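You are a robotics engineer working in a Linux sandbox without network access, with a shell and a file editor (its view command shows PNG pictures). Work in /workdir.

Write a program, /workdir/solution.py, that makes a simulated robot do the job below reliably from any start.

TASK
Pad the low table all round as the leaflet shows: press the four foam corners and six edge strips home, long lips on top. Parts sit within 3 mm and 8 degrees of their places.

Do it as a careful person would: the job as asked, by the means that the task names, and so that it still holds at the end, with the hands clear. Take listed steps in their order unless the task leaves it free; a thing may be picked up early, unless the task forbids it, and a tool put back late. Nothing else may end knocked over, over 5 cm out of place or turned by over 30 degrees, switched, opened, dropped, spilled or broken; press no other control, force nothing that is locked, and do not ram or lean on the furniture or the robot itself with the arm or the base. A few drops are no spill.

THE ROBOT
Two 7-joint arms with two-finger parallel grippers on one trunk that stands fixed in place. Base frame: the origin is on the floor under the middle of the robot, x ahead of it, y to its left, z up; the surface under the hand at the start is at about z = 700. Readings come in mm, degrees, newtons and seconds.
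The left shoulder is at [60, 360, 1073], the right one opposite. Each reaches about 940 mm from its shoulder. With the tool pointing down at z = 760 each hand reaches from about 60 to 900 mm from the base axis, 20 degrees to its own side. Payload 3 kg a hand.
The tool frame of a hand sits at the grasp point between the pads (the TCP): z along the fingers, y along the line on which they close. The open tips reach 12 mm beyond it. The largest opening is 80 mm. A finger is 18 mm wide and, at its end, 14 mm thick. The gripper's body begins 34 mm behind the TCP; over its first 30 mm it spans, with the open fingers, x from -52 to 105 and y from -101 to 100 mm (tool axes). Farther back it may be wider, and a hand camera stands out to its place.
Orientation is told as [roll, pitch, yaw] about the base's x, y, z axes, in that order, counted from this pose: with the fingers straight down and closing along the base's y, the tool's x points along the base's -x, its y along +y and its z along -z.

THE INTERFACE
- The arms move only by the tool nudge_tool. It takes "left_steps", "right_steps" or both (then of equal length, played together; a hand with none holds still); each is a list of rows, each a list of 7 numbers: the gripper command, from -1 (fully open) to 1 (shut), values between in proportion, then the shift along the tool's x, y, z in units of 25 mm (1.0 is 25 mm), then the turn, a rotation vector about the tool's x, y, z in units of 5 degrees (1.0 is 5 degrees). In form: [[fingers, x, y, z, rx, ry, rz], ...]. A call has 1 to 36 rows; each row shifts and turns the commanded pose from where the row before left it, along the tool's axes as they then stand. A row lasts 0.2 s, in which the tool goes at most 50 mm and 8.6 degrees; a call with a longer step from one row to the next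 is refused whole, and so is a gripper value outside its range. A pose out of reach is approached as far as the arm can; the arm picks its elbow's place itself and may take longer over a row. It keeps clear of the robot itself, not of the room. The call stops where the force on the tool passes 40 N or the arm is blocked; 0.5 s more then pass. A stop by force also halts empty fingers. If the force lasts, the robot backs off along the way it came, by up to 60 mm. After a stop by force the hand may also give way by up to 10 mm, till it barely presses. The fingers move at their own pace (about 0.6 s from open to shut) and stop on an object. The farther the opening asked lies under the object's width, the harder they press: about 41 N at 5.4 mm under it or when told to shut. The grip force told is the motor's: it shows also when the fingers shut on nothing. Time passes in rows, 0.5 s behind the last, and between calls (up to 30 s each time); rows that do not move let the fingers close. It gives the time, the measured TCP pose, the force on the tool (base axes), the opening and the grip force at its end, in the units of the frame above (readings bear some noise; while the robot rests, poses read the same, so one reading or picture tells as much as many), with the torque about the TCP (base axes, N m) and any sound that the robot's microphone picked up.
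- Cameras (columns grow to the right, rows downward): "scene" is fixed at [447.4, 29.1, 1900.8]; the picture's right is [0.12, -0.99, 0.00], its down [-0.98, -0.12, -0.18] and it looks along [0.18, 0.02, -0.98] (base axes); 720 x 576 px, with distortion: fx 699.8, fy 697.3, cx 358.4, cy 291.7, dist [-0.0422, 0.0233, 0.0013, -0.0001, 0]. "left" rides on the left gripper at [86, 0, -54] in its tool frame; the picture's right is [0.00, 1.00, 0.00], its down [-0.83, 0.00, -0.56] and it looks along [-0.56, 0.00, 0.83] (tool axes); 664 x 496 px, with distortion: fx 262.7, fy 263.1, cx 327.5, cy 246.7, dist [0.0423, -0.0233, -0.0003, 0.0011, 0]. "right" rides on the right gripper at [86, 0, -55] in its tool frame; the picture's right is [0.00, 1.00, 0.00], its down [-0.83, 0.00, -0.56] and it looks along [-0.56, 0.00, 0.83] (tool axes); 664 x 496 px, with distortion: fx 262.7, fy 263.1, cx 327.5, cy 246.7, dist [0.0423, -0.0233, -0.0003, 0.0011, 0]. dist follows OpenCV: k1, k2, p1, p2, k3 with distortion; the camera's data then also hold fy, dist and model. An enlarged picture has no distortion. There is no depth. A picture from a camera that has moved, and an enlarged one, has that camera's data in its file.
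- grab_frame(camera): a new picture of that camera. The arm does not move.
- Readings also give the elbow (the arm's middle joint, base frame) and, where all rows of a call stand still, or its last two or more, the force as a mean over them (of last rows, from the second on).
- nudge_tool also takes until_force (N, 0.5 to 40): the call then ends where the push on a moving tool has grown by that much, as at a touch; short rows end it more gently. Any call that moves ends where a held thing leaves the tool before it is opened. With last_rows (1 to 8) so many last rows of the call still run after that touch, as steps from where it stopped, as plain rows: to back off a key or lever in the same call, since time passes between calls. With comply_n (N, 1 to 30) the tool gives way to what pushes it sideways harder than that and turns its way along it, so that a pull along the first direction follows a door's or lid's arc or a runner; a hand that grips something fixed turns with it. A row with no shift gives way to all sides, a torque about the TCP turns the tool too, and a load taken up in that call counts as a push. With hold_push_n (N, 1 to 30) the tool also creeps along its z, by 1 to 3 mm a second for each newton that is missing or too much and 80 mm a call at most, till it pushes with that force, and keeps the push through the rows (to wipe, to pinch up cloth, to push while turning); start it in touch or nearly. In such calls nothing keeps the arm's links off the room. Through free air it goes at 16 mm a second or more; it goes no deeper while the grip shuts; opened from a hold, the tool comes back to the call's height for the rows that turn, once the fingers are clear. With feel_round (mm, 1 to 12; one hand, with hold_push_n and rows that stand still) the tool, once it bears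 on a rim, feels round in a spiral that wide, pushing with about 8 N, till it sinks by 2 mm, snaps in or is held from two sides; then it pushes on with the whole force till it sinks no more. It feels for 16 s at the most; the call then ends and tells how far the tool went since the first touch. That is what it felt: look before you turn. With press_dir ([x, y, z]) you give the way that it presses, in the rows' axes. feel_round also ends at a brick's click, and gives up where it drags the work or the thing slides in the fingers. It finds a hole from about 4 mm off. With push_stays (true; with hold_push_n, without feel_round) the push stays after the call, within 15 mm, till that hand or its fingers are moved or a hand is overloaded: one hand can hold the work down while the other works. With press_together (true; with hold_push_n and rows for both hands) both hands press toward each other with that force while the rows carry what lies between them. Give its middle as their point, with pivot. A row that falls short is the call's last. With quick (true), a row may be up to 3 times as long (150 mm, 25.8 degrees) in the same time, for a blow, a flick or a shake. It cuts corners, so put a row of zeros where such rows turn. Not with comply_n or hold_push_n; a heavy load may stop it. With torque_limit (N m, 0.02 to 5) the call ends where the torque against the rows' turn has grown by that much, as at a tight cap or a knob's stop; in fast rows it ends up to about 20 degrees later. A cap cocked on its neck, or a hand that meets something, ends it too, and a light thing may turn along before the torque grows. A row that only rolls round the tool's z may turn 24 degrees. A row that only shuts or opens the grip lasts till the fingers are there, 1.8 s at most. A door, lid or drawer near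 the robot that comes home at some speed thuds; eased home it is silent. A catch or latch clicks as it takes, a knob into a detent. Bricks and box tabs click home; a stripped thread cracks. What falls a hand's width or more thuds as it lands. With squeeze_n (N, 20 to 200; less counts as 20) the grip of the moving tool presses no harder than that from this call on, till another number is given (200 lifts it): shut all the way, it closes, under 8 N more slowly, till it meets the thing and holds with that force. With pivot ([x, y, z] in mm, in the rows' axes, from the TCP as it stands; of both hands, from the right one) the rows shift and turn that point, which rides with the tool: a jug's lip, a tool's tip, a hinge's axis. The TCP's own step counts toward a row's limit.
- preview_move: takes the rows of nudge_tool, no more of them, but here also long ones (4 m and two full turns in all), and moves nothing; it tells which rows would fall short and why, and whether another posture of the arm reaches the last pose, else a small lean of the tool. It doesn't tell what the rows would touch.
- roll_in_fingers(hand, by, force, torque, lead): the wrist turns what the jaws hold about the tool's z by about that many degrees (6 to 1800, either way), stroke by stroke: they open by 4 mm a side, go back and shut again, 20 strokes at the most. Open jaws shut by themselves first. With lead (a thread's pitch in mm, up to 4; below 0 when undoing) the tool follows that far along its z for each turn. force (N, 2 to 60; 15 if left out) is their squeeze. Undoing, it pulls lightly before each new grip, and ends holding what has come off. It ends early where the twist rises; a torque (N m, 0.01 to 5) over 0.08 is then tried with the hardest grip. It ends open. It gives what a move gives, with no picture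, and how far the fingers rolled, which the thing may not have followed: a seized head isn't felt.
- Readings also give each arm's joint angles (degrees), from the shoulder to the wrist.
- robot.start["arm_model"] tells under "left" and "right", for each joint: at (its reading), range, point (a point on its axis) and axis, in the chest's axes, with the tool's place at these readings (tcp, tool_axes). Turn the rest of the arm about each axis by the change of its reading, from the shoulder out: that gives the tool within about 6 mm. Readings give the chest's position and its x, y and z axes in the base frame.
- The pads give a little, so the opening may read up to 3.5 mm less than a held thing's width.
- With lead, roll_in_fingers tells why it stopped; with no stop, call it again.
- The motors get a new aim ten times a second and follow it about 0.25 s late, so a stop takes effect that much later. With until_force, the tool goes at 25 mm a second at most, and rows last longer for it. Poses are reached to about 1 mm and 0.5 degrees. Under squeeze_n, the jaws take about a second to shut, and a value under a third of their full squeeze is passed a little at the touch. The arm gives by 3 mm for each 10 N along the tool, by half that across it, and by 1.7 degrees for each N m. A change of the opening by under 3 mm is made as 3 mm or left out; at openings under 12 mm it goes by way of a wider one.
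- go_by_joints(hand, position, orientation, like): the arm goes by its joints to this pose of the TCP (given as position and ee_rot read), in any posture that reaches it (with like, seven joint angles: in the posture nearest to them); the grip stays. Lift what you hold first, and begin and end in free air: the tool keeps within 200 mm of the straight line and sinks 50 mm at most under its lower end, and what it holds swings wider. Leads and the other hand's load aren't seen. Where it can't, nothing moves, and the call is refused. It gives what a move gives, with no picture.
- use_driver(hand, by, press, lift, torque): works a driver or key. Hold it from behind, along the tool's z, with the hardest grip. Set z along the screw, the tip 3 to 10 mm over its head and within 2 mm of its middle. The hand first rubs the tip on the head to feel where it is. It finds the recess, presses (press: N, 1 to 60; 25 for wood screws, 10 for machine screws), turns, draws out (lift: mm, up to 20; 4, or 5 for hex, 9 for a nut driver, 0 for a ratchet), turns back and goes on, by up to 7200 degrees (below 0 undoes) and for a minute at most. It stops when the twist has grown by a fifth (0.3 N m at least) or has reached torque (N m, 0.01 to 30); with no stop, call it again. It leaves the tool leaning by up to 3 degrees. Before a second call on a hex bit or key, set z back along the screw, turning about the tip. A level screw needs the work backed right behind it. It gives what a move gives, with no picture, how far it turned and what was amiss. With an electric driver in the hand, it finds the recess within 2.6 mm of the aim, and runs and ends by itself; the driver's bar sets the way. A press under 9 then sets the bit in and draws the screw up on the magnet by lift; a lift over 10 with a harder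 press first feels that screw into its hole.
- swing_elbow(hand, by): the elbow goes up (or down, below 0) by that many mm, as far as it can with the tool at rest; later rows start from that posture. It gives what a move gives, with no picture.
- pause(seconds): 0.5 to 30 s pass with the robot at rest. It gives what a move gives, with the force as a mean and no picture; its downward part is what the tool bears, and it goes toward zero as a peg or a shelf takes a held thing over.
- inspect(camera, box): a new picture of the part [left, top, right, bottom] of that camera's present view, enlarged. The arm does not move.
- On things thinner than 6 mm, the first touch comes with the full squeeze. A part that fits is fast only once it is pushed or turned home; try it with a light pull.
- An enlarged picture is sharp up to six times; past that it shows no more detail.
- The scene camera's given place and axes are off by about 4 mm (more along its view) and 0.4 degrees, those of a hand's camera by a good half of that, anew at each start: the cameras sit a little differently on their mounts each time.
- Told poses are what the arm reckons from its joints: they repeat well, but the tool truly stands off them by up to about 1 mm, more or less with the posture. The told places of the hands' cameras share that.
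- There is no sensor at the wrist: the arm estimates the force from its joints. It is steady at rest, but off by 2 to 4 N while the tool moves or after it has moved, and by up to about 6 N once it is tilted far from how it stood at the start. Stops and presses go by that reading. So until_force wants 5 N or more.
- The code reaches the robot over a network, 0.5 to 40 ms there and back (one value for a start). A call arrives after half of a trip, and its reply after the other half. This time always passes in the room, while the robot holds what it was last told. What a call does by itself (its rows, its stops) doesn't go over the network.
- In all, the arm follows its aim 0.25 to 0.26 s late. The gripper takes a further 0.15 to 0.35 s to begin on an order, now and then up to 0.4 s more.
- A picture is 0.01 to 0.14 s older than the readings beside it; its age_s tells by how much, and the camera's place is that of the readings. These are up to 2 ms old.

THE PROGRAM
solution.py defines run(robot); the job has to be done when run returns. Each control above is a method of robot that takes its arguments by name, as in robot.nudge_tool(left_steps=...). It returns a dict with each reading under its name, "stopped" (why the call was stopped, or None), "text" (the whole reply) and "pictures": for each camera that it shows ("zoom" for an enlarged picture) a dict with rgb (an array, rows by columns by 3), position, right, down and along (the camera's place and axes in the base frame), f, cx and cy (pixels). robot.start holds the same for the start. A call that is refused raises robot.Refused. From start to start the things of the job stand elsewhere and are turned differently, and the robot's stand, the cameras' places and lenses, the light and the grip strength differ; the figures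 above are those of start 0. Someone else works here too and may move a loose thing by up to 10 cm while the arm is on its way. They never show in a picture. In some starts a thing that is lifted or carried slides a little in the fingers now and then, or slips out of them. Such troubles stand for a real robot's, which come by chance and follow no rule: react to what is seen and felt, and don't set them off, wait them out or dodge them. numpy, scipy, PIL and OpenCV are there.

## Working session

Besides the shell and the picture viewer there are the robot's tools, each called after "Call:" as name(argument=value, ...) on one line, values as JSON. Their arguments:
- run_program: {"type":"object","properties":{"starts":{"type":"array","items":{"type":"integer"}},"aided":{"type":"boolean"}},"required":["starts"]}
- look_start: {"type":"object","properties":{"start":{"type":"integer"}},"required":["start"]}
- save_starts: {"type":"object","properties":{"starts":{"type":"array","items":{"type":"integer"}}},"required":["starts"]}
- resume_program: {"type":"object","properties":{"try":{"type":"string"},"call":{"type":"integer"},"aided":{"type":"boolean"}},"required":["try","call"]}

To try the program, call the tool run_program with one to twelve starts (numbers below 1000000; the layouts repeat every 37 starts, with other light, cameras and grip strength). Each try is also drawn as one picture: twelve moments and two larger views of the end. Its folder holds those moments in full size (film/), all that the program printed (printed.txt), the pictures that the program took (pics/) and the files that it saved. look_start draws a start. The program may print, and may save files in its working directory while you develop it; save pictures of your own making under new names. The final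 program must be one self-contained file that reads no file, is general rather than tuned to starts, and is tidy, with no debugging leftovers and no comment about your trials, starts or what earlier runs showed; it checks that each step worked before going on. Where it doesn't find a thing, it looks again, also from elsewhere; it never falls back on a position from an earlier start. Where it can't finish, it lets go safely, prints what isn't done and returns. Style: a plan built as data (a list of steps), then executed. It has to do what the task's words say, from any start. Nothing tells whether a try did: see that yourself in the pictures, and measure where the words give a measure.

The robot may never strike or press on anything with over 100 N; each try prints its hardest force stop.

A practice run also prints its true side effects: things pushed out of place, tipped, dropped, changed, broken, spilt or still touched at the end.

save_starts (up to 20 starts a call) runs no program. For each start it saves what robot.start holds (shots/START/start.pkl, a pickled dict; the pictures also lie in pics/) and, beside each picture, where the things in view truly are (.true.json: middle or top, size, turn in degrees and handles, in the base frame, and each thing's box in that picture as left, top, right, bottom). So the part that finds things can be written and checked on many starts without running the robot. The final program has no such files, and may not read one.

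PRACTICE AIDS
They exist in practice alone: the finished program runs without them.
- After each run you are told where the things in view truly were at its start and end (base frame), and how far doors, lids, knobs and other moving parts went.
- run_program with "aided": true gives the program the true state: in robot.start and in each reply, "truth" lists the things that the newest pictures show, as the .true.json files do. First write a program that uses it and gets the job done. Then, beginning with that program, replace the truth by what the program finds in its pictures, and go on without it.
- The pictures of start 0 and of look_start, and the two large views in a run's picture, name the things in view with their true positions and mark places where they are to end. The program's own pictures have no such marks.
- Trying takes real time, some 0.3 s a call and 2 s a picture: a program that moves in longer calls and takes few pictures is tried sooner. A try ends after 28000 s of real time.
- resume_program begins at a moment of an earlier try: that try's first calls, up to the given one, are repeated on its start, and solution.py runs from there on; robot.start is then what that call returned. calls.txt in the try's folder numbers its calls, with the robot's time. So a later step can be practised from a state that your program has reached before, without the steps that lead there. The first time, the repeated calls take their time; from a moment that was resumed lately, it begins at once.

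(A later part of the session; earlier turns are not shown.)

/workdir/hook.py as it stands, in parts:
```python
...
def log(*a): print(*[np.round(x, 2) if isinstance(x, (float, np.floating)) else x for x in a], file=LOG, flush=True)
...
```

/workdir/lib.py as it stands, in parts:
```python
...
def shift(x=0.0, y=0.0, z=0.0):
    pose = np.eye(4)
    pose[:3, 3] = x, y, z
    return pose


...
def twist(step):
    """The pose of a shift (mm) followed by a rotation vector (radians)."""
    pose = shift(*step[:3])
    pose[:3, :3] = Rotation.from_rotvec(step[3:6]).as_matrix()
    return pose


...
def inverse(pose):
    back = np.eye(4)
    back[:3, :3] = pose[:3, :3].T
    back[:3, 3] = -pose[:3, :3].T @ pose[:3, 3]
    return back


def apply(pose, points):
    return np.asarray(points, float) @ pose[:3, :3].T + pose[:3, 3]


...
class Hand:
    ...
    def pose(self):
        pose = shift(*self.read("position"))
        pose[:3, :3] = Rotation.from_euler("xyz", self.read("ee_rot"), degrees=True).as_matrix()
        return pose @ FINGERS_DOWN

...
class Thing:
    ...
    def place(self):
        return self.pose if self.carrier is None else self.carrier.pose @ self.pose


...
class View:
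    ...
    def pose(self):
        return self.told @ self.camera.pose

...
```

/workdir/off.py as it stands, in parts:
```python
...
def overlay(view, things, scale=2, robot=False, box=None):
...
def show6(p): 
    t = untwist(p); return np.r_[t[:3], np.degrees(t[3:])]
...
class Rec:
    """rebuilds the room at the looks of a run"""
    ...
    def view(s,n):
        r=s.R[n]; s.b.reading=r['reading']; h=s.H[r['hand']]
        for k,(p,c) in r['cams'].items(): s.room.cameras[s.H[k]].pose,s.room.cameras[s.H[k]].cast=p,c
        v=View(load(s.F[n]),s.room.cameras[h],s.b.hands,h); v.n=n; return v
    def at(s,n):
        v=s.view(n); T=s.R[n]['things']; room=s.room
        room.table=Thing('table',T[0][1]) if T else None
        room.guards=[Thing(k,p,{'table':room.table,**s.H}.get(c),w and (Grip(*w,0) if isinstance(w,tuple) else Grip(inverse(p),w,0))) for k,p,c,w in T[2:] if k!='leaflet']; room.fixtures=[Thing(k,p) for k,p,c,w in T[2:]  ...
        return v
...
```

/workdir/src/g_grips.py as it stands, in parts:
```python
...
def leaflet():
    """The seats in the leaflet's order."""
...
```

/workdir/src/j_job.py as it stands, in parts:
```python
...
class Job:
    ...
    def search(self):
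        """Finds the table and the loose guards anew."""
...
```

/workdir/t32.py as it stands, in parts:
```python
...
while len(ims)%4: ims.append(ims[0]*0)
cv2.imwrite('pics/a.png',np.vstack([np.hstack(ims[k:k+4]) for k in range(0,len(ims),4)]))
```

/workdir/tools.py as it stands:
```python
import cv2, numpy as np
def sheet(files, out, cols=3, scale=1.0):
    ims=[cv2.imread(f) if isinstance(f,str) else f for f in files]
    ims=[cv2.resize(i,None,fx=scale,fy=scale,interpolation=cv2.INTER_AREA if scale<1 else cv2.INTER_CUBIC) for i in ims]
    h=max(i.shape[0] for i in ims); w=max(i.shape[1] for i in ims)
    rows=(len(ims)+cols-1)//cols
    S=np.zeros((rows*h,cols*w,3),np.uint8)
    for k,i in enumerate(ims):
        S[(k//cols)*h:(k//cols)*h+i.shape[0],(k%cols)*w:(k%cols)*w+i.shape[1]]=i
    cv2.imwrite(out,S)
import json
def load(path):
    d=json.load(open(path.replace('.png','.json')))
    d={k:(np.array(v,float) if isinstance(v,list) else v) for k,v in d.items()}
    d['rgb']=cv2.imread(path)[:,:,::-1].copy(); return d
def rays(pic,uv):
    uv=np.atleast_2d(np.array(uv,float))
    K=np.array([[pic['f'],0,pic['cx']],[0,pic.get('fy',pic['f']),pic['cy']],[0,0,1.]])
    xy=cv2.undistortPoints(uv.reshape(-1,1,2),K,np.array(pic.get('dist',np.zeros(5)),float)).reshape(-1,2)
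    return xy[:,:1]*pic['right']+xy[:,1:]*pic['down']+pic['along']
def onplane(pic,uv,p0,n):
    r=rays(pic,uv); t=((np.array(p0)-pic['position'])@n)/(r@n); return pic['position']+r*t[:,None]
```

```bash
cd /workdir && cat > t37.py <<'EOF'
import re,sys,glob
for f in sorted(glob.glob(f'runs/{sys.argv[1]}*/log.txt')):
    out=[];kind=''
    for l in open(f):
        m=re.search(r' pad .*(corner|strip)',l)
        if m: kind=m.group(1)[0]
        if ' press ' in l: kind=kind.upper()
        if 'push_home' in l and 'curve' in l:
            c=[x.split('/')[0].split(':') for x in l.split('curve')[1].split()]
            F=[float(x[1]) for x in c]; P=[float(x[0]) for x in c]; k=max(range(len(F)),key=lambda i:F[i])
            out.append(f"{kind}{F[k]:.0f}@{P[k]:.0f}"+('' if 'True' in l else '!'))
    print(f[5:-8],*out)
EOF
python3 t37.py 035; python3 t37.py 030
```

```text
035_start10 c16@-2 c6@-2 s15@6 s31@7! S4@2 c5@-1 c30@7! c19@11 s16@8 s5@-1 s2@3 s28@12
035_start12 c8@-1 c24@-3 s6@-1 s9@2 c5@-1
035_start15 c5@-2 c8@3 s6@-6 s8@-1 c4@-10 c21@0 s4@-10 s2@2 s7@0 s5@1
035_start16 c5@-0 c23@9 s6@1
035_start17 c3@-1 c5@-2 s7@0 s7@-14 c4@-1 c23@11 s5@1 s11@2 s5@0 s9@1
035_start18 c7@-9 c16@10 s8@0 s5@-2 c6@-1 c10@2 s5@-6 s6@0 s4@-1 s7@0
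035_start2 c21@-3 c6@-3 s30@9! s32@8! s4@-3 s3@-0 c7@-4 c16@-4 s19@4 s5@-1 s31@5! s12@-2 s6@-3
035_start23 c6@-2 c13@-3 s4@-1 s5@-1 c13@-4 c9@-1 s31@3! S4@7 s6@0 s26@12! s31@12! s32@10! s28@12! s8@2 s2@-10
035_start29 c6@0 c14@-1 s4@-1 s8@1 c27@6! c30@12! c31@8! c6@-9 c6@3 s5@-14 s7@-2 s30@9! s30@6! s33@9! S32@6! S30@7!
035_start32 c8@-6 c19@4 s5@-15 s27@10 c8@-2 c5@-10 s5@-7 s11@1 s3@0 s7@2
035_start36 c5@-11 c15@9 s26@12! S22@12! S22@12! S20@13! S20@13! S19@12!
035_start4 c14@-2 c5@-10 s7@0 s20@6 c8@-1 c30@12!
030_start10 c5@-11 c11@-1 s5@0
030_start12 c4@-12 c17@6 s21@7 s20@6 c17@3 c11@-7 s4@-0 s7@-12
030_start16 c12@-5 c4@1 s4@0 s31@9! S-0@-9 c5@-2 c8@-0 s8@-1
030_start2
030_start22 c12@5 c19@4 s4@-3 s7@-0 c5@0 c7@-5 s3@-11 s6@-1 s3@-4 s8@1
030_start23 c4@-1 c9@4
030_start29
030_start30 c5@-2 c3@-3 s4@-9 s7@-13 c4@-1 c31@5! C1@-9! C3@3 s4@-1 s11@-0 s9@-2 s19@4
030_start32 c12@-5 c16@5 s31@11! S13@4 s6@-2 c16@1 c7@-9 s8@1 s6@-10
030_start36 c5@-2 c18@7
030_start4 c13@-6 c6@-3
030_start8 c31@-3! C1@-9! C5@5 c7@-0 s19@5 s9@-13 c4@-2 c4@-11 s3@-9 s7@0 s3@-1 s6@1
```

```bash
cd /workdir && sed -n '/pad one strip of the first/,/#279/p' runs/035_start36/log.txt | sed 's/  */ /g' | cut -c1-150 | grep -v "fit strip None" | head -30; python3 - <<'EOF'
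from off import *
R=Rec('runs/035_start36'); ims=[]
ns=[n for n in R.R if 215<n<300]; print(ns)
for n in ns:
    r=R.R[n]; print(n,[(t['name'][5:11],t['centre']) for t in r['reading']['truth'] if t['centre'][2]>775 and ('foam' in t['name'] or 'table' in t['name'])])
for n in ns[:6]:
    R.at(ns[ns.index(n)+1]); v=R.view(n); ims.append(overlay(v,R.room.things,1))
cv2.imwrite('pics/a.png',np.vstack([np.hstack(ims[k:k+3]) for k in range(0,len(ims),3)]))
EOF
```

```text
#168 t=233 pad one strip of the first long side
 #168 choose left [855.2 413.3 733.2] grip 2 
 #173 examine True err [ 0. -0.6 0.5] dyaw -0.2 tilt 0.7/90 1.0 0.86 0.78 0.88 0.84 0.83 0.81 0.83
 #195 fit strip left ok 0.85 87 moved [ 0.3 2. -2.9 2.9 3.4 0.1] err [ 0.9 0.9 -3. ] dyaw -0.0 tilt 9.6/84 open 22.8 18.1N gap 4.9
 #195 fit table None ok 0.76 297 moved [ 1.6 0.5 -0.4 -0.2 0.2 0.2] err [ 1.2 -0.8 -0.5] dyaw 0.2 tilt 6.0/6 
 #195 take_places block 31 err [ 1.2 -0.8 -0.5] dyaw 0.2 tilt 6.0/6
 #203 fit strip left ok 0.84 88 moved [-0. 0. 0.4 -0.2 0.4 0.1] err [ 0.7 1.1 -3.4] dyaw -0.2 tilt 6.2/88 open 22.8 17.3N gap 4.7
 #203 fit table None ok 0.88 105 moved [ 0.4 0.3 0.3 -0.1 -0.2 -0.2] err [ 1.9 -0.6 -0.1] dyaw 0.0 tilt 6.1/6 
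 #209 fit strip left ok 0.84 87 moved [-0.2 -0. -0.1 0.2 0. 0.1] err [ 0.7 0.9 -2.9] dyaw 0.4 tilt 6.2/88 open 22.8 17.8N gap 4.8
 #209 fit table None ok 0.88 175 moved [ 0.2 -0.1 0.3 -0. -0.3 -0.1] err [ 1.7 -0.9 -0.2] dyaw 0.2 tilt 6.0/6 
 #211 fit strip left ok 0.94 104 moved [-1.2 -2.1 2.6 -2.6 -6.9 -0.3] err [-0.9 -1.4 0.7] dyaw -0.4 tilt 3.2/91 open 34.3 21.9N gap 0.3
 #211 fit table None ok 0.88 214 moved [ 0.2 0. 0.2 0. -0.3 -0.1] err [ 1.8 -0.7 -0.3] dyaw 0.2 tilt 6.0/6 
 #216 fit strip left ok 0.93 110 moved [-0.3 -0.3 0.5 -0.4 -2.4 -0. ] err [-1.2 -1.2 1.1] dyaw -0.1 tilt 3.8/84 open 34.3 19.4N gap -1.0
 #216 fit table None ok 0.89 259 moved [ 0.3 -0.2 0.3 -0.1 -0.3 -0.1] err [ 1.9 -1. -0.2] dyaw 0.1 tilt 6.1/6 
 #221 rest_on_top dz -2.65 [ 0.4 -1.7 1.9]
 #247 push_home False past 6.9 F -9.22 [8.9 3.2 4. ] hold [-10.8 0.5 2.3] curve -9:1 -9:4 -7:3 -6:3 -6:5 -4:3 -2:5 -1:5 0:4 1:6 2:9 2:10/0.2 4:11/0.3 
 #248 fit strip left ok 1.00 99 moved [ 0.8 0.3 -0.2 0.6 -1.5 0.2] err [-0.1 -1.1 0.1] dyaw 0.3 tilt 5.0/85 open 33.9 18.3N gap -1.3
 #248 fit table None ok 0.72 20 moved [-0. 5. -0.6 0.3 0.4 0.8] err [-0.5 -2.6 -1.5] dyaw 0.9 tilt 5.8/5 
#250 t=346 press one strip of the first long side left
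 #252 fit table None ok 0.88 297 moved [-0.9 -5.7 1.6 0.5 0.2 -1. ] err [-0.5 -2.7 0.7] dyaw -0.1 tilt 5.2/5 
 #252 fit strip table ok 0.94 113 moved [ 0.4 0.3 -0.5 0.4 -0.6 0.3] err [-3.2 -1.1 0.9] dyaw 0.2 tilt 4.7/85 
 #278 push_home False past 8.59 F -8.48 [8.3 0.9 2.2] hold [-11. -1.2 1.8] curve -9:1 -8:-0 -7:1 -5:-0 -4:-0 -2:0 -1:-0 0:1 2:1 3:0 3:3 4:6 5:8 6:8 6:
 TROUBLE in press the strip has not snapped on
 TROUBLE in pad the strip has not snapped on
#280 t=378 recover
#282 t=380 search
 #287 fit table None ok 0.93 363 moved [ 1.6 2.9 -1.7 0.8 0.1 0.2] err [-1.1 0.1 -1.1] dyaw 0.1 tilt 4.4/5 
 #287 fit corner None ok 0.94 34 moved [ 0. -0. -0.4 0. -0. -0.7] err [-1.6 1.9 0.9] dyaw -0.4 tilt 1.0/90 
 #287 fit corner None ok 0.91 30 moved [ 0.2 0.1 -0.2 0. -0. 0. ] err [-1.3 0.4 2.7] dyaw -0.0 tilt 0.1/90 
#287 t=396 pad one strip of the first long side
[216, 248, 252, 286, 287, 290, 291, 298]
216 [('able', [548.0, 78.0, 781.0]), ('corner', [653.0, 256.0, 861.0]), ('corner', [647.0, -104.0, 858.0]), ('edge s', [678.0, 145.0, 864.0])]
248 [('able', [541.0, 80.0, 781.0]), ('corner', [646.0, 260.0, 857.0]), ('corner', [642.0, -101.0, 858.0]), ('edge s', [654.0, 146.0, 859.0])]
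252 [('able', [546.0, 79.0, 781.0]), ('corner', [652.0, 258.0, 856.0]), ('corner', [646.0, -102.0, 858.0]), ('edge s', [659.0, 145.0, 858.0])]
286 [('able', [545.0, 81.0, 781.0]), ('corner', [652.0, 260.0, 856.0]), ('corner', [646.0, -101.0, 858.0]), ('edge s', [659.0, 146.0, 858.0])]
287 [('able', [545.0, 81.0, 781.0]), ('corner', [652.0, 260.0, 856.0]), ('corner', [646.0, -101.0, 858.0]), ('edge s', [659.0, 146.0, 858.0])]
290 [('able', [545.0, 81.0, 781.0]), ('corner', [652.0, 260.0, 856.0]), ('corner', [646.0, -101.0, 858.0]), ('edge s', [659.0, 146.0, 858.0])]
291 [('able', [545.0, 81.0, 781.0]), ('corner', [652.0, 260.0, 856.0]), ('corner', [646.0, -101.0, 858.0]), ('edge s', [659.0, 146.0, 858.0])]
298 [('able', [546.0, 81.0, 781.0]), ('corner', [653.0, 259.0, 856.0]), ('corner', [646.0, -101.0, 858.0]), ('edge s', [660.0, 146.0, 858.0])]
```

View /workdir/pics/a.png

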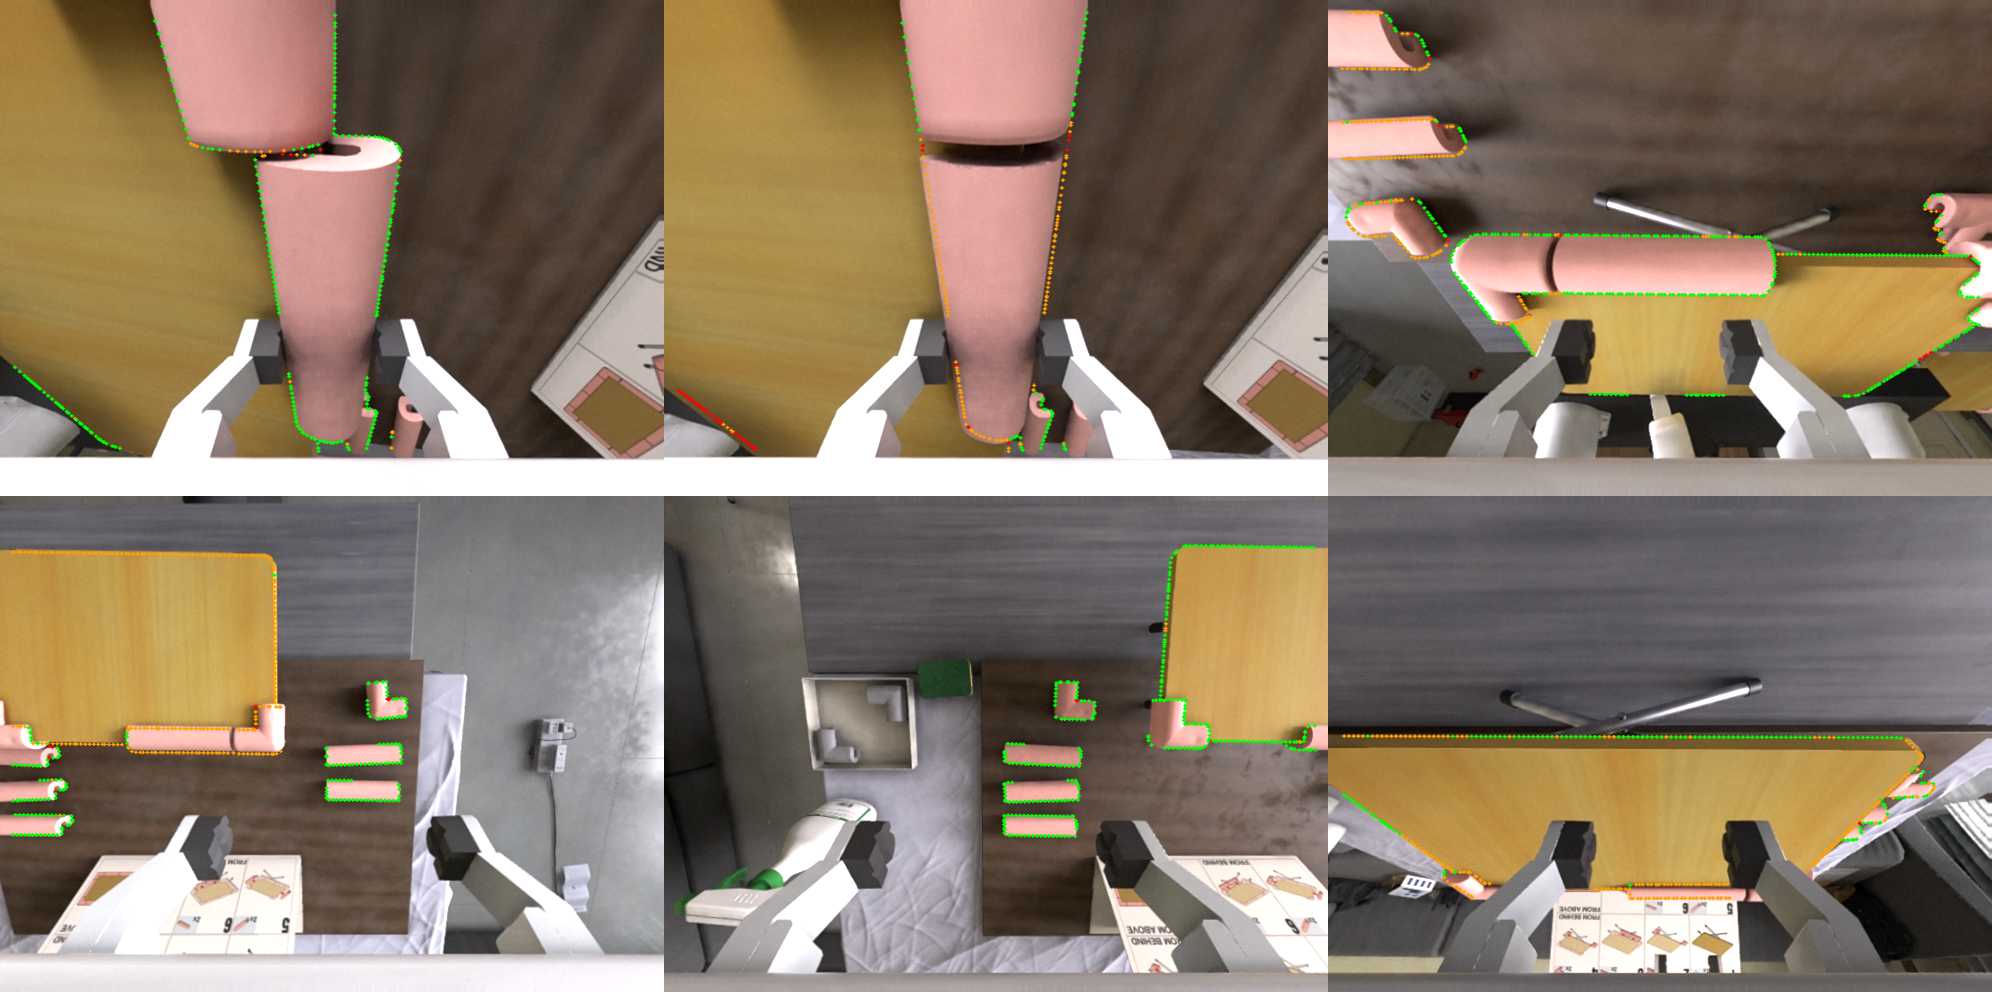

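```bash
cd /workdir && cat > t38.py <<'EOF'
from off import *
import sys,re
np.set_printoptions(precision=1,suppress=True,linewidth=200)
seats=leaflet()
def true_rel(r):
    T=r['things']; tb=T[0][1]; tr=r['reading']['truth']; foam=[np.array(t['centre']) for t in tr if 'foam' in t['name']]
    held=[t for t in T if t[2] in('left','right')]
    if not held: return None
    k,p,c,w=held[0]; b.reading={**b.reading,**r['reading']}; place={h.name:h for h in b.hands}[c].pose@p
    g=min(foam,key=lambda f:np.linalg.norm(f-place[:3,3]))
    seat=min([s for s in seats if s.kind==k],key=lambda s:np.linalg.norm((tb@s.pose)[:3,3]-g))
    A,B,W=[],[],[]
    for t in T[2:]:
        if t[2]=='table':
            q=(tb@t[1])[:3,3]; f=min(foam,key=lambda f:np.linalg.norm(f-q))
            if np.linalg.norm(f-q)<28 and f is not g: A.append(q);B.append(f)
    t=[t for t in tr if 'table' in t['name']]
    if t and len(A)<3: A.append(apply(tb,(0,0,-67.2)));B.append(np.array(t[0]['centre']))
    A,B=np.array(A),np.array(B); c0=tb[:3,3]
    x=least_squares(lambda x:np.r_[(apply(shift(*c0)@twist(x)@shift(*-c0),A)-B).ravel(),x[3:]*20],np.zeros(6)).x
    S=shift(*c0)@twist(x)@shift(*-c0)@tb@seat.pose
    return seat.name[-40:],len(A),apply(inverse(S),g),show6(inverse(S)@place)[3:]
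for run in sys.argv[1:]:
    R=Rec('runs/'+run); b=R.b
    for l in open(f'runs/{run}/log.txt'):
        m=re.search(r'#(\d+) push_home (\w+)',l)
        if m:
            n=int(m.group(1)); pre=max(k for k in R.R if k<n); a=true_rel(R.R[pre])
            if a is None: continue
            out=[run[9:],n,m.group(2)[0],a[0][:9],a[1],'pre',a[2],a[3]]
            if n+1 in R.R and m.group(2)=='False': z=true_rel(R.R[n+1]); out+=['post',z[1],z[2],z[3]] if z else []
            print(*out)
EOF
python3 t38.py 035_start2 035_start23 035_start29 035_start10 035_start4 035_start36 | sed 's/  */ /g'
```

```text
2 85 T one corne 1 pre [-20.9 0. 2.5] [ 0.1 -0.3 0.4]
2 146 T the other 2 pre [-21.1 1.8 5.4] [ 0.1 0. -0.1]
2 225 F one strip 3 pre [-17.9 1. 3.1] [-0.4 -0.1 0.3] post 3 [-6.7 0.4 1.1] [0.6 2.1 0.4]
2 316 F one strip 3 pre [-17.1 1. 2.2] [-0.4 0.3 0.2] post 3 [-6. 0.8 1.1] [0.3 0.9 0.5]
2 379 T one strip 3 pre [-17.7 0.8 2.2] [-0.1 0.2 -0.3]
2 447 T the other 3 pre [-18.6 -1. 2.8] [0.1 0. 0.3]
2 508 T one corne 4 pre [-21.5 1.7 5.1] [ 0.3 -0.3 0.2]
2 573 T the other 5 pre [-21.5 0.7 2.8] [-0.5 0.1 0.4]
2 649 T the strip 6 pre [-18.2 0.5 1.6] [ 0.2 -0.3 0.3]
2 713 T the strip 7 pre [-18.6 0.8 1.9] [-0.6 0.1 -0.5]
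2 799 F one strip 8 pre [-18.3 -1.7 2.6] [ 0.4 0.4 -0. ] post 8 [ 0.6 -2.4 -0.4] [0.8 0.6 0.7]
2 877 T one strip 8 pre [-18.3 -0.4 2.6] [ 0.1 -0.1 -0.2]
2 944 T the other 9 pre [-17.1 0.6 1.6] [ 0.1 -0.4 0.4]
23 74 T one corne 1 pre [-22.5 0.4 3.1] [-0. -0.2 0.2]
23 139 T the other 2 pre [-22.8 2.3 4.5] [0.3 0.3 0.5]
23 203 T one strip 3 pre [-17. 0.8 2.1] [ 0. -0.2 0.8]
23 266 T the other 3 pre [-19. 0.2 1.1] [0.1 0.3 0.3]
23 334 T one corne 4 pre [-21. 1.4 5.9] [ 0.1 -0.4 0.2]
23 404 T the other 5 pre [-18.9 -0.1 4.4] [-0.1 1.2 -0.9]
23 482 F the strip 6 pre [-19.5 0.1 1.8] [ 0.6 -0.6 1. ] post 6 [-6.1 -0.9 1. ] [0.5 0.2 0.7]
23 560 T the strip 7 pre [-18.7 0.9 3.8] [-0.7 0.1 0. ]
23 648 F one strip 8 pre [-18.7 -2.3 2.6] [ 0.5 -0.1 0.4] post 8 [ 0.5 -2.9 -0.4] [ 0.6 -0.2 0.4]
23 743 F one strip 8 pre [-19.4 -2.8 1.7] [ 0.7 -0.1 0.3] post 8 [ 0.9 -4.4 -0.5] [-0.2 0.3 0.1]
23 840 F one strip 8 pre [-17.5 -3.5 2.5] [ 0.4 -0.4 0.6] post 8 [ 0.3 -5.2 0.7] [ 0.5 -0. 0.3]
23 936 F one strip 7 pre [-21.3 -4.6 8.3] [0.4 0.8 0.1] post 7 [-0.2 -5.9 -0. ] [-0.1 1.2 0.6]
23 1008 T one strip 7 pre [-17.8 -1.4 1.9] [-0.1 0.2 0. ]
23 1070 T the other 9 pre [-18.3 0.9 2.7] [-0.1 -0.2 0.4]
29 78 T one corne 1 pre [-23.2 -0.7 1.4] [-0.1 0.2 -0.1]
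29 145 T the other 2 pre [-21.9 -1.2 -0.3] [-1.5 -0.2 0.9]
29 206 T one strip 3 pre [-18.4 1.2 3.1] [0.1 0.3 0. ]
29 272 T the other 3 pre [-18.1 -0.1 2.7] [-0.1 -0.7 0.3]
29 368 F one corne 4 pre [-22.9 -1.1 6.5] [-0.3 0.4 0.5] post 4 [-3.7 -4.6 4.8] [-0.6 0.5 1.7]
29 452 F one corne 4 pre [-22.9 -0.5 6.4] [-0.3 0.3 -0. ] post 4 [-8.7 -9.2 5. ] [-0.9 0.9 1.9]
29 541 F one corne 4 pre [-22.8 -1.9 5.4] [-0.3 0.7 0.9] post 4 [-12.2 -13.4 7.2] [-0.6 0.7 2.7]
29 604 T one corne 4 pre [-21.4 2.2 4. ] [-0.3 0.3 0.3]
29 660 T the other 5 pre [-26.2 1.7 4.1] [-0.1 0.2 -0.1]
29 725 T the strip 6 pre [-18.9 -0.6 1.8] [-0.1 0. 0.3]
29 792 T the strip 7 pre [-18.2 0.7 4. ] [-0.7 0.3 -0.3]
29 874 F one strip 8 pre [-19.1 -3. 4. ] [ 0.9 -0. 0.8] post 8 [ 0.6 -2.8 0.2] [0.7 0.2 1. ]
29 960 F one strip 8 pre [-19.8 -2.4 3. ] [ 1. -0. 0.4] post 8 [ 0.4 -2.5 0.3] [ 0.2 -0.6 1. ]
29 1045 F one strip 8 pre [-18.9 -3.2 3.9] [ 0.8 -0.1 0.4] post 8 [ 1. -3.4 0.1] [ 0.9 -0.1 0.7]
10 80 T one corne 1 pre [-21.5 -0.3 0.7] [0.2 0.1 0.1]
10 142 T the other 2 pre [-23.2 1.1 3.8] [-0.9 -0.1 -0.3]
10 231 T one strip 3 pre [-17.4 0.6 3.1] [0.4 0.2 0. ]
10 313 F the other 3 pre [-18.1 -1. 2.6] [ 0.1 -0.1 -0.4] post 3 [-2. -1.1 0.7] [ 0. 1.1 -0.5]
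10 386 T one corne 4 pre [-22.4 -0.5 4. ] [ 0.3 0. -0.3]
10 462 F the other 5 pre [-22.7 -1.2 5. ] [ 0.2 0.5 -0.1] post 5 [-13.2 -8.6 -0.1] [-0. -0.2 0.1]
10 540 T the other 5 pre [-22.5 -1. 4. ] [ 0.6 -0.1 -0.2]
10 617 T the strip 6 pre [-17.8 0.6 3.5] [-0.1 0. -0.3]
10 675 T the strip 7 pre [-18.2 -0.2 1.6] [-0.5 -0.3 -0.1]
10 737 T one strip 8 pre [-20.7 1.6 2.8] [-0.1 -0. 0.4]
10 821 T the other 9 pre [-15.8 -1.2 1.8] [ 0.3 -0.2 -0.2]
4 79 T one corne 1 pre [-22.1 0.6 1.9] [ 0.4 -0.1 0. ]
4 144 T the other 2 pre [-21. 1. 1.9] [0.4 0.1 0.1]
4 239 T one strip 3 pre [-18.2 0. 3.1] [0.2 0.4 0.3]
4 303 T the other 3 pre [-18.2 1.5 2.8] [-0.1 0.1 -0.2]
4 357 T one corne 4 pre [-21.7 -1.5 6.6] [0.2 0.3 0.2]
4 444 F the other 5 pre [-21.8 0.4 2.9] [-0.8 0. 0.7] post 5 [-1.5 2.8 0. ] [-0.7 -0.3 -0.7]
36 83 T one corne 1 pre [-23.6 -0.8 1.4] [-0. -0.1 0.1]
36 163 T the other 2 pre [-21.8 0.6 1.8] [-0.7 -0. 0.1]
36 247 F one strip 3 pre [-17.7 0.3 1.1] [-0. 0.1 -0.2] post 3 [0.2 3.2 0.8] [-0.6 1.4 -0.2]
```

```bash
cd /workdir && f(){ sed -n "/#$2 /,/#$3 /p" runs/035_start$1/log.txt | sed 's/  */ /g;s/; the commanded.*\[\] / /' | cut -c1-150; }; grep -n "take_places\|rest_on" runs/035_start29/log.txt | sed -n 9,16p | cut -c1-120; f 29 424 422 | head -0; awk '/#36[89] push_home/{exit} {a[NR]=$0} END{for(i=NR-13;i<NR;i++)print a[i]}' runs/035_start29/log.txt | sed 's/  */ /g;s/; the commanded.*\[\] / /' | cut -c1-150; echo; awk '/#462 push_home/{exit} {a[NR]=$0} END{for(i=NR-9;i<NR;i++)print a[i]}' runs/035_start10/log.txt | sed 's/  */ /g;s/; the commanded.*\[\] / /' | cut -c1-150; echo;  sed -n '/#444 push_home/,$p' runs/035_start4/log.txt | grep -v "fit strip None" | sed 's/  */ /g;s/; the commanded.*\[\] / /' | cut -c1-170 | head -30
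```

```text
107:  #320 take_places block 4 err [ 0.8 -4.1  0.6] dyaw -0.6 tilt 6.3/6
116:  #345 rest_on_top dz -0.48 [-3.  -0.3  3.2]
140:  #402 take_places block 4 err [ 0.4 -3.3  0.5] dyaw -0.3 tilt 6.2/6
149:  #427 rest_on_top dz 0.39 [0.1 0.7 3.6]
172:  #490 take_places block 4 err [ 1.7 -3.7 -3.2] dyaw 0.3 tilt 7.1/6
181:  #516 rest_on_top dz 1.75 [-1.2  1.1  4.2]
205:  #573 take_places block 4 err [ 1.  -0.5  1.5] dyaw -0.4 tilt 5.1/6
214:  #597 rest_on_top dz -1.2 [-0.7  0.4  3. ]
 #320 fit corner left ok 0.83 80 moved [ 0.5 -0.5 -1.2 -4. 0.6 -0.3] err [ 0.8 0.3 -2.8] dyaw -0.7 tilt 5.2/94 open 45.2 13.8N gap 1.0
 #320 fit table None ok 0.85 170 moved [ 1.2 -3.6 0.7 -0.5 0.2 0. ] err [ 0.8 -4.1 0.6] dyaw -0.6 tilt 6.3/6 
 #320 take_places block 4 err [ 0.8 -4.1 0.6] dyaw -0.6 tilt 6.3/6
 #328 fit corner left ok 0.82 80 moved [-0.2 -0.6 0.1 0.4 -1.5 -0.3] err [ 0.5 -0.5 -2.7] dyaw -0.7 tilt 7.8/96 open 44.9 13.3N gap 0.4
 #328 fit table None ok 0.57 25 moved [-0. 3. -0.5 -0.1 0.1 0.4] err [ 0.7 -1.3 0.1] dyaw -0.1 tilt 6.4/6 
 #334 fit corner left ok 0.94 105 moved [-0.7 0.2 2.1 2.5 0.3 0.3] err [-0.7 -0.6 -0.4] dyaw 0.0 tilt 7.6/95 open 67.0 17.3N gap -0.2
 #334 fit table None ok 0.71 45 moved [-0. 3.2 -0.7 -0.2 0.1 0.3] err [ 0.7 -1.1 -0. ] dyaw -0.2 tilt 6.4/6 
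 #339 fit corner left ok 0.93 105 moved [-0.4 -0.1 0. -0.3 0.6 0. ] err [-0.4 -0.6 -0.4] dyaw 0.2 tilt 5.7/95 open 67.0 16.9N gap -0.0
 #339 fit table None ok 0.75 61 moved [-0. 3.1 -0.7 -0.2 0.1 0.4] err [ 0.7 -1.2 -0. ] dyaw -0.2 tilt 6.4/6 
 #342 fit corner left ok 0.94 107 moved [-0. 0. -0.4 -0.1 0.2 0. ] err [-0.6 0.1 -0.8] dyaw 0.2 tilt 6.2/96 open 67.0 16.8N gap 0.4
 #342 fit table None ok 0.80 79 moved [-0. 3.2 -0.7 -0.2 0.1 0.4] err [ 0.7 -1.2 -0. ] dyaw -0.2 tilt 6.4/6 
 #345 rest_on_top dz -0.48 [-3. -0.3 3.2]
 #346 stopped in row 10 (left hand): the force on the tool changed by as much as was asked [-3.0, 1.9, 3.4] [-0.7, -0.7, 2.4]

 #421 fit corner left ok 0.90 81 moved [-0.2 -0.1 -0.4 -0.4 -2.5 -0.5] err [ 0.1 -0.2 -0.4] dyaw -0.8 tilt 5.3/92 open 44.2 15.6N gap -3.0
 #421 fit table None ok 0.59 30 moved [-3.3 -0.2 -0.4 -0. -0.1 0.2] err [-0.2 -0.9 2.5] dyaw -0.3 tilt 3.5/3 
 #425 fit corner left ok 0.96 106 moved [-1. -0.9 0.2 1.2 1.1 0.1] err [-0.3 0.3 0.5] dyaw 0.0 tilt 3.9/90 open 65.3 16.4N gap -2.1
 #425 fit table None ok 0.65 44 moved [-3.4 0.9 -0.3 -0. -0.1 0.1] err [-0.3 0.2 2.5] dyaw -0.4 tilt 3.5/3 
 #431 fit corner left ok 0.99 108 moved [ 0.3 0. 0. 0.2 0.4 -0.1] err [-0.6 0.6 0. ] dyaw 0.0 tilt 3.5/91 open 65.3 16.4N gap -1.8
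 #431 fit table None ok 0.74 64 moved [-3.5 0.8 -0.3 -0. -0.1 0.1] err [-0.4 0.1 2.5] dyaw -0.4 tilt 3.5/3 
 #437 fit corner left ok 0.99 110 moved [ 0.1 -0.1 -0.1 0. 0. -0. ] err [-0.1 0.2 0.6] dyaw -0.4 tilt 3.0/92 open 65.3 16.0N gap -1.7
 #437 fit table None ok 0.80 84 moved [-3.6 0.8 -0.2 -0. -0.1 0.1] err [-0.5 0.1 2.6] dyaw -0.4 tilt 3.5/3 
 #441 rest_on_top dz -2.54 [-0.8 2.5 2.8]

 #444 push_home False past 9.06 F -5.01 [-7.6 -1.7 12. ] hold [14.1 -4.8 1.7] curve -20:-1 -20:2 -19:4 -17:5 -17:3 -15:6 -14:4 -13:6 -11:6 -10:7 -10:9 -9:10/-0.2 -8:12/-0
 #445 fit corner left ok 0.95 94 moved [-0.3 -0.4 -0.5 0.7 -0.6 -0.3] err [-0.1 0.2 0.3] dyaw 0.4 tilt 3.9/93 open 65.5 20.6N gap -0.7
 #445 fit table None FAIL 0.50 14 moved [0. 0. 0. 0. 0. 0.] err [-5.2 9.7 0.7] dyaw 0.2 tilt 3.0/3 
 #446 stopped in row 6 (right hand): the held thing left the tool [1.2, -1.3, 1.5] [1.7, -1.1, 0.5]
 TROUBLE in pad the corner does not go onto the edge
#447 t=593 recover
#449 t=596 set_down 
#449 t=596 park right
 #452 fit corner left ok 0.73 72 moved [-0.6 -1.7 -2.7 -8.8 9.5 -0.5] err [ 0.6 -0.3 0.3] dyaw -0.2 tilt 11.4/82 open 65.5 21.4N gap 2.3
#456 t=609 search
 #460 fit table None FAIL 0.04 17 moved [0. 0. 0. 0. 0. 0.] err [-274.1 -37.2 6.3] dyaw -42.8 tilt 3.0/0 
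 #460 fit table None ok 0.87 377 moved [ 0.7 -6.3 7.4 -0.4 -0.1 -0.2] err [ 0.6 -0.9 -0.4] dyaw 0.1 tilt 0.4/0 
 #460 fit corner None FAIL 0.36 30 moved [0. 0. 0. 0. 0. 0.] err [ 7.2 4.4 20.4] dyaw 1.0 tilt 3.8/90 
 #464 fit table None ok 0.81 586 moved [ 0.4 -0.4 -0.8 -0.3 0.2 -0.1] err [ 0.8 -1.6 -1.2] dyaw -0.1 tilt 0.6/0 
#464 t=627 pad the other corner of the second long side
#464 t=627 park left
 #466 by joints [-11.7 -5.2 -4. 123.3 -0.1 61.9 -80.4] 636.0
#466 t=636 park right
 #468 by joints [-16.8 -5.1 1.1 123.1 0. 62.1 -80.7] 640.1
 #468 choose NONE
#468 t=640 move_table 
#468 t=640 carry_table 
#468 t=640 park right
#469 t=659 park left
 TROUBLE in carry_table the left hand has no free way
 TROUBLE in move_table the left hand has no free way
 TROUBLE in pad the left hand has no free way
#470 t=660 recover
#470 t=660 search
 #474 fit table None ok 0.90 402 moved [-0.8 1. 1.7 0.4 -0.2 0.2] err [ 0.2 -0.2 0.5] dyaw 0.1 tilt 0.3/0 
```

View /workdir/runs/035_start4/film.png

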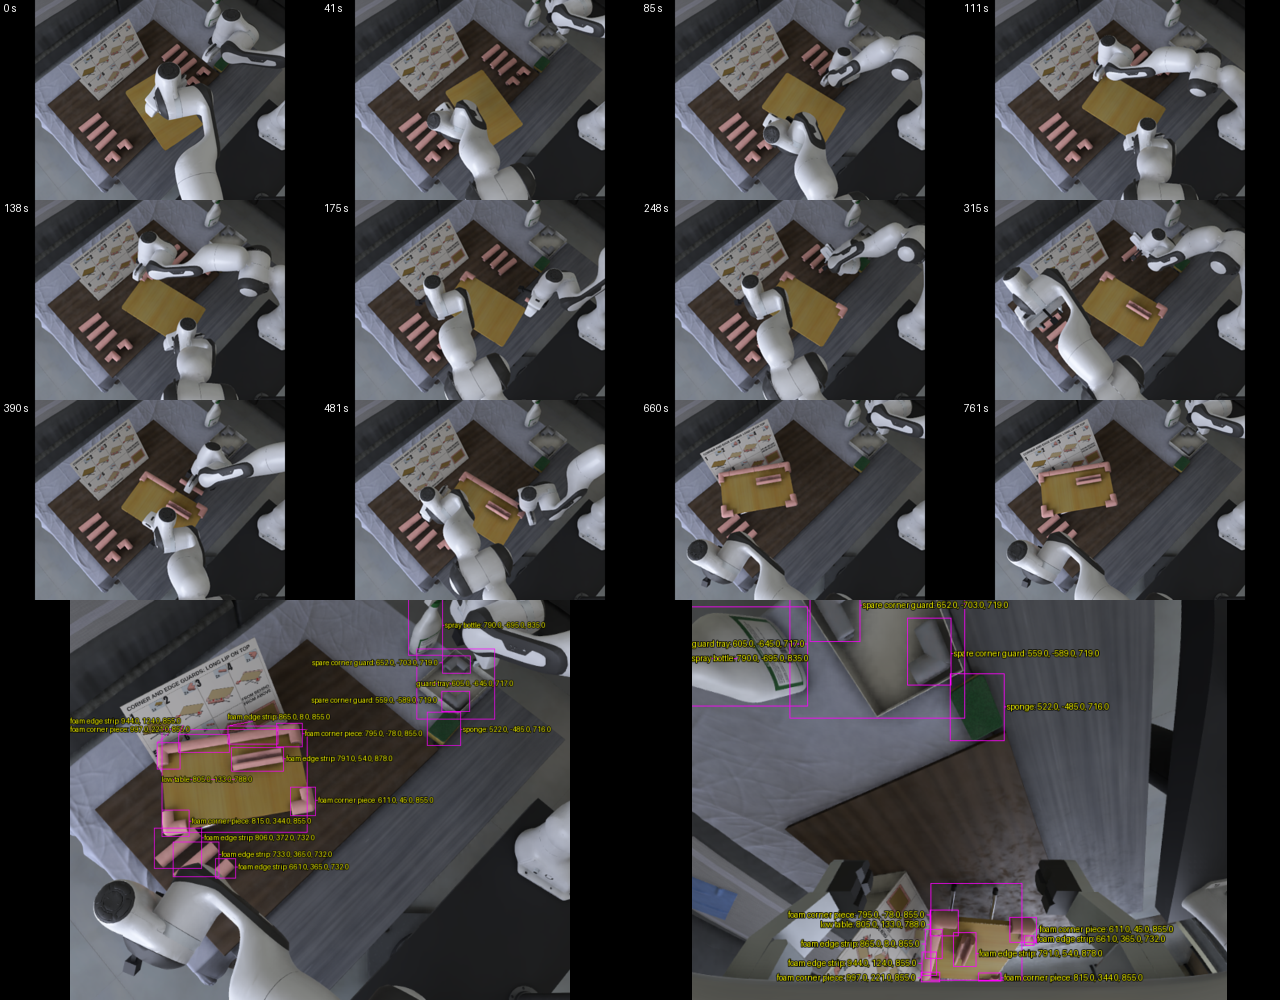

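```bash
cd /workdir && grep -n "heard" runs/035_start4/log.txt | cut -c1-160; grep "#444 push" runs/035_start4/log.txt | cut -c150-500; sed -n '/pad one strip of the first/,/#239/p' runs/035_start4/log.txt | grep -v "fit .* None" | sed 's/  */ /g' | cut -c1-170|head -12;  sed -n '/pad the other strip of the first/,/#303/p' runs/035_start4/log.txt | grep -v "fit .* None" | sed 's/  */ /g' | cut -c1-170|head -12; grep -c . runs/035_start4/calls.txt; grep -n "40 N\|passed" runs/035_start*/log.txt | cut -c1-220
```

```text
33:    #78  ['heard: snap'] [-10.6, 2.1, 2.0] [10.8, -4.0, 3.7]
54:    #144  ['heard: snap'] [0.0, -0.2, 0.4] [-3.3, -1.8, 2.5]
98:    #239  ['heard: snap'] [1.0, -1.0, 0.2] [4.4, -5.1, 4.4]
118:    #301  ['heard: snap'] [-1.3, 10.5, 2.6] [2.9, -20.7, 9.4]
138:    #357  ['heard: snap'] [5.8, 3.7, 4.6] [-0.2, 0.0, 0.6]
0:9 -9:10/-0.2 -8:12/-0.3 -7:14/-0.3 -6:16/-0.2 -5:17/-0.3 -3:18/-0.4 -3:20/-0.3 -1:23/-0.3 -1:23/-0.4 0:23/-0.5 2:22/-0.6 5:18/-0.5 6:16/-0.5 8:16/-0.4 9:16/-0.3 10:21/-0.2 10:24/-0.2 11:27/-0.1 12:30/-0.1 10:9/0.0 9:7
#149 t=216 pad one strip of the first long side
#149 t=216 park right
 #151 by joints [-14.4 -5.2 -1.2 123.4 -0.3 61.7 -80.5] 223.5
 #151 choose right [ 660.8 -305.4 734.7] grip 13 
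 #154 examine True err [ 0.9 -0.3 2.6] dyaw 0.1 tilt 0.5/90 0.98 0.82 0.74 0.85 0.82 0.82 0.82 0.81
 #170 fit strip right ok 0.91 91 moved [ 1.3 -0.7 -4.6 -0.7 -3.2 -0.4] err [ 1.3 -0.5 -3.5] dyaw -0.6 tilt 4.6/92 open 22.2 16.5N gap 5.2
 #170 take_places block 2 err [1. 0.6 0.8] dyaw -0.4 tilt 3.0/3
#170 t=255 set_down 
 #172 fit strip right ok 0.99 102 moved [ 0.5 -0.1 0.3 0.2 -0.2 0.2] err [ 1.9 -1. -3.3] dyaw -0.0 tilt 3.1/88 open 22.2 16.5N gap 4.9
 #176 choose right [468.5 13.6 867.6] grip 11 
#176 t=265 park left
 TROUBLE in examine the strip is not where it was
#244 t=361 pad the other strip of the first long side
 #244 choose right [ 805. -305.4 733.6] grip 11 
 #247 examine True err [1.2 0.1 2.7] dyaw 0.1 tilt 0.2/90 1.0 0.83 0.65 0.85 0.8 0.82 0.82 0.83
 #263 fit strip right ok 0.82 94 moved [ 1.6 -0.7 -3. -1.1 0.4 -0.2] err [ 1.7 -1.8 -0.6] dyaw 0.1 tilt 4.3/89 open 22.2 16.0N gap 4.5
 #263 take_places block 2 err [-0.3 1.5 0.7] dyaw -0.2 tilt 3.2/3
 #269 fit strip right ok 0.94 98 moved [-0. 0.4 -0.2 -0.1 0.8 -0.2] err [ 1.9 -1.1 -0.4] dyaw -0.2 tilt 3.4/89 open 22.2 15.7N gap 4.9
 #273 fit strip right ok 0.86 99 moved [-0. -0.6 0.4 -0.2 -1.3 0.2] err [ 2.6 -1.9 -0.6] dyaw 0.1 tilt 3.8/90 open 22.2 16.6N gap 4.1
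 #275 fit strip right ok 0.99 119 moved [-1.2 1.2 0.6 1.5 0.2 0.1] err [ 0.3 -1.2 1.4] dyaw -0.1 tilt 1.2/92 open 34.3 22.1N gap 3.8
 #277 fit strip right ok 0.97 107 moved [0. 0. 0.4 0.6 0.8 0.3] err [ 0.5 -1.2 1.9] dyaw -0.2 tilt 2.9/93 open 35.1 19.6N gap 3.5
 #281 rest_on_top dz -1.92 [-0.6 0.9 2. ]
 #282 stopped in row 6 (right hand): the force on the tool changed by as much as was asked; the commanded pose now l [] [1.3, 0.3, 0.9] [0.4, -1.5, 4.1]
 #301 ['heard: snap'] [-1.3, 10.5, 2.6] [2.9, -20.7, 9.4]
490
runs/035_start12/log.txt:101:    #228 stopped in row 1 (right hand): the force on the tool passed its limit at 40 N (the readings are from after the [] [-1.5, 1.0, 1.4] [-0.6, 0.1, 0.5]
runs/035_start16/log.txt:55:    #155 stopped in row 1 (right hand): the force on the tool passed its limit at 40 N (the readings are from after the ['heard: pop'] [-0.8, -0.2, 0.5] [1.1, 1.2, 0.4]
runs/035_start23/log.txt:116:    #335 stopped in row 1 (left hand): the force on the tool passed its limit at 40 N (the readings are from after the  [] [-0.2, 1.6, 0.9] [0.2, 0.4, 0.5]
runs/035_start4/log.txt:53:    #142 stopped in row 2 (right hand): the force on the tool passed its limit at 40 N (the readings are from after the [] [0.2, 0.2, 0.3] [-0.3, 0.4, 0.0]
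```

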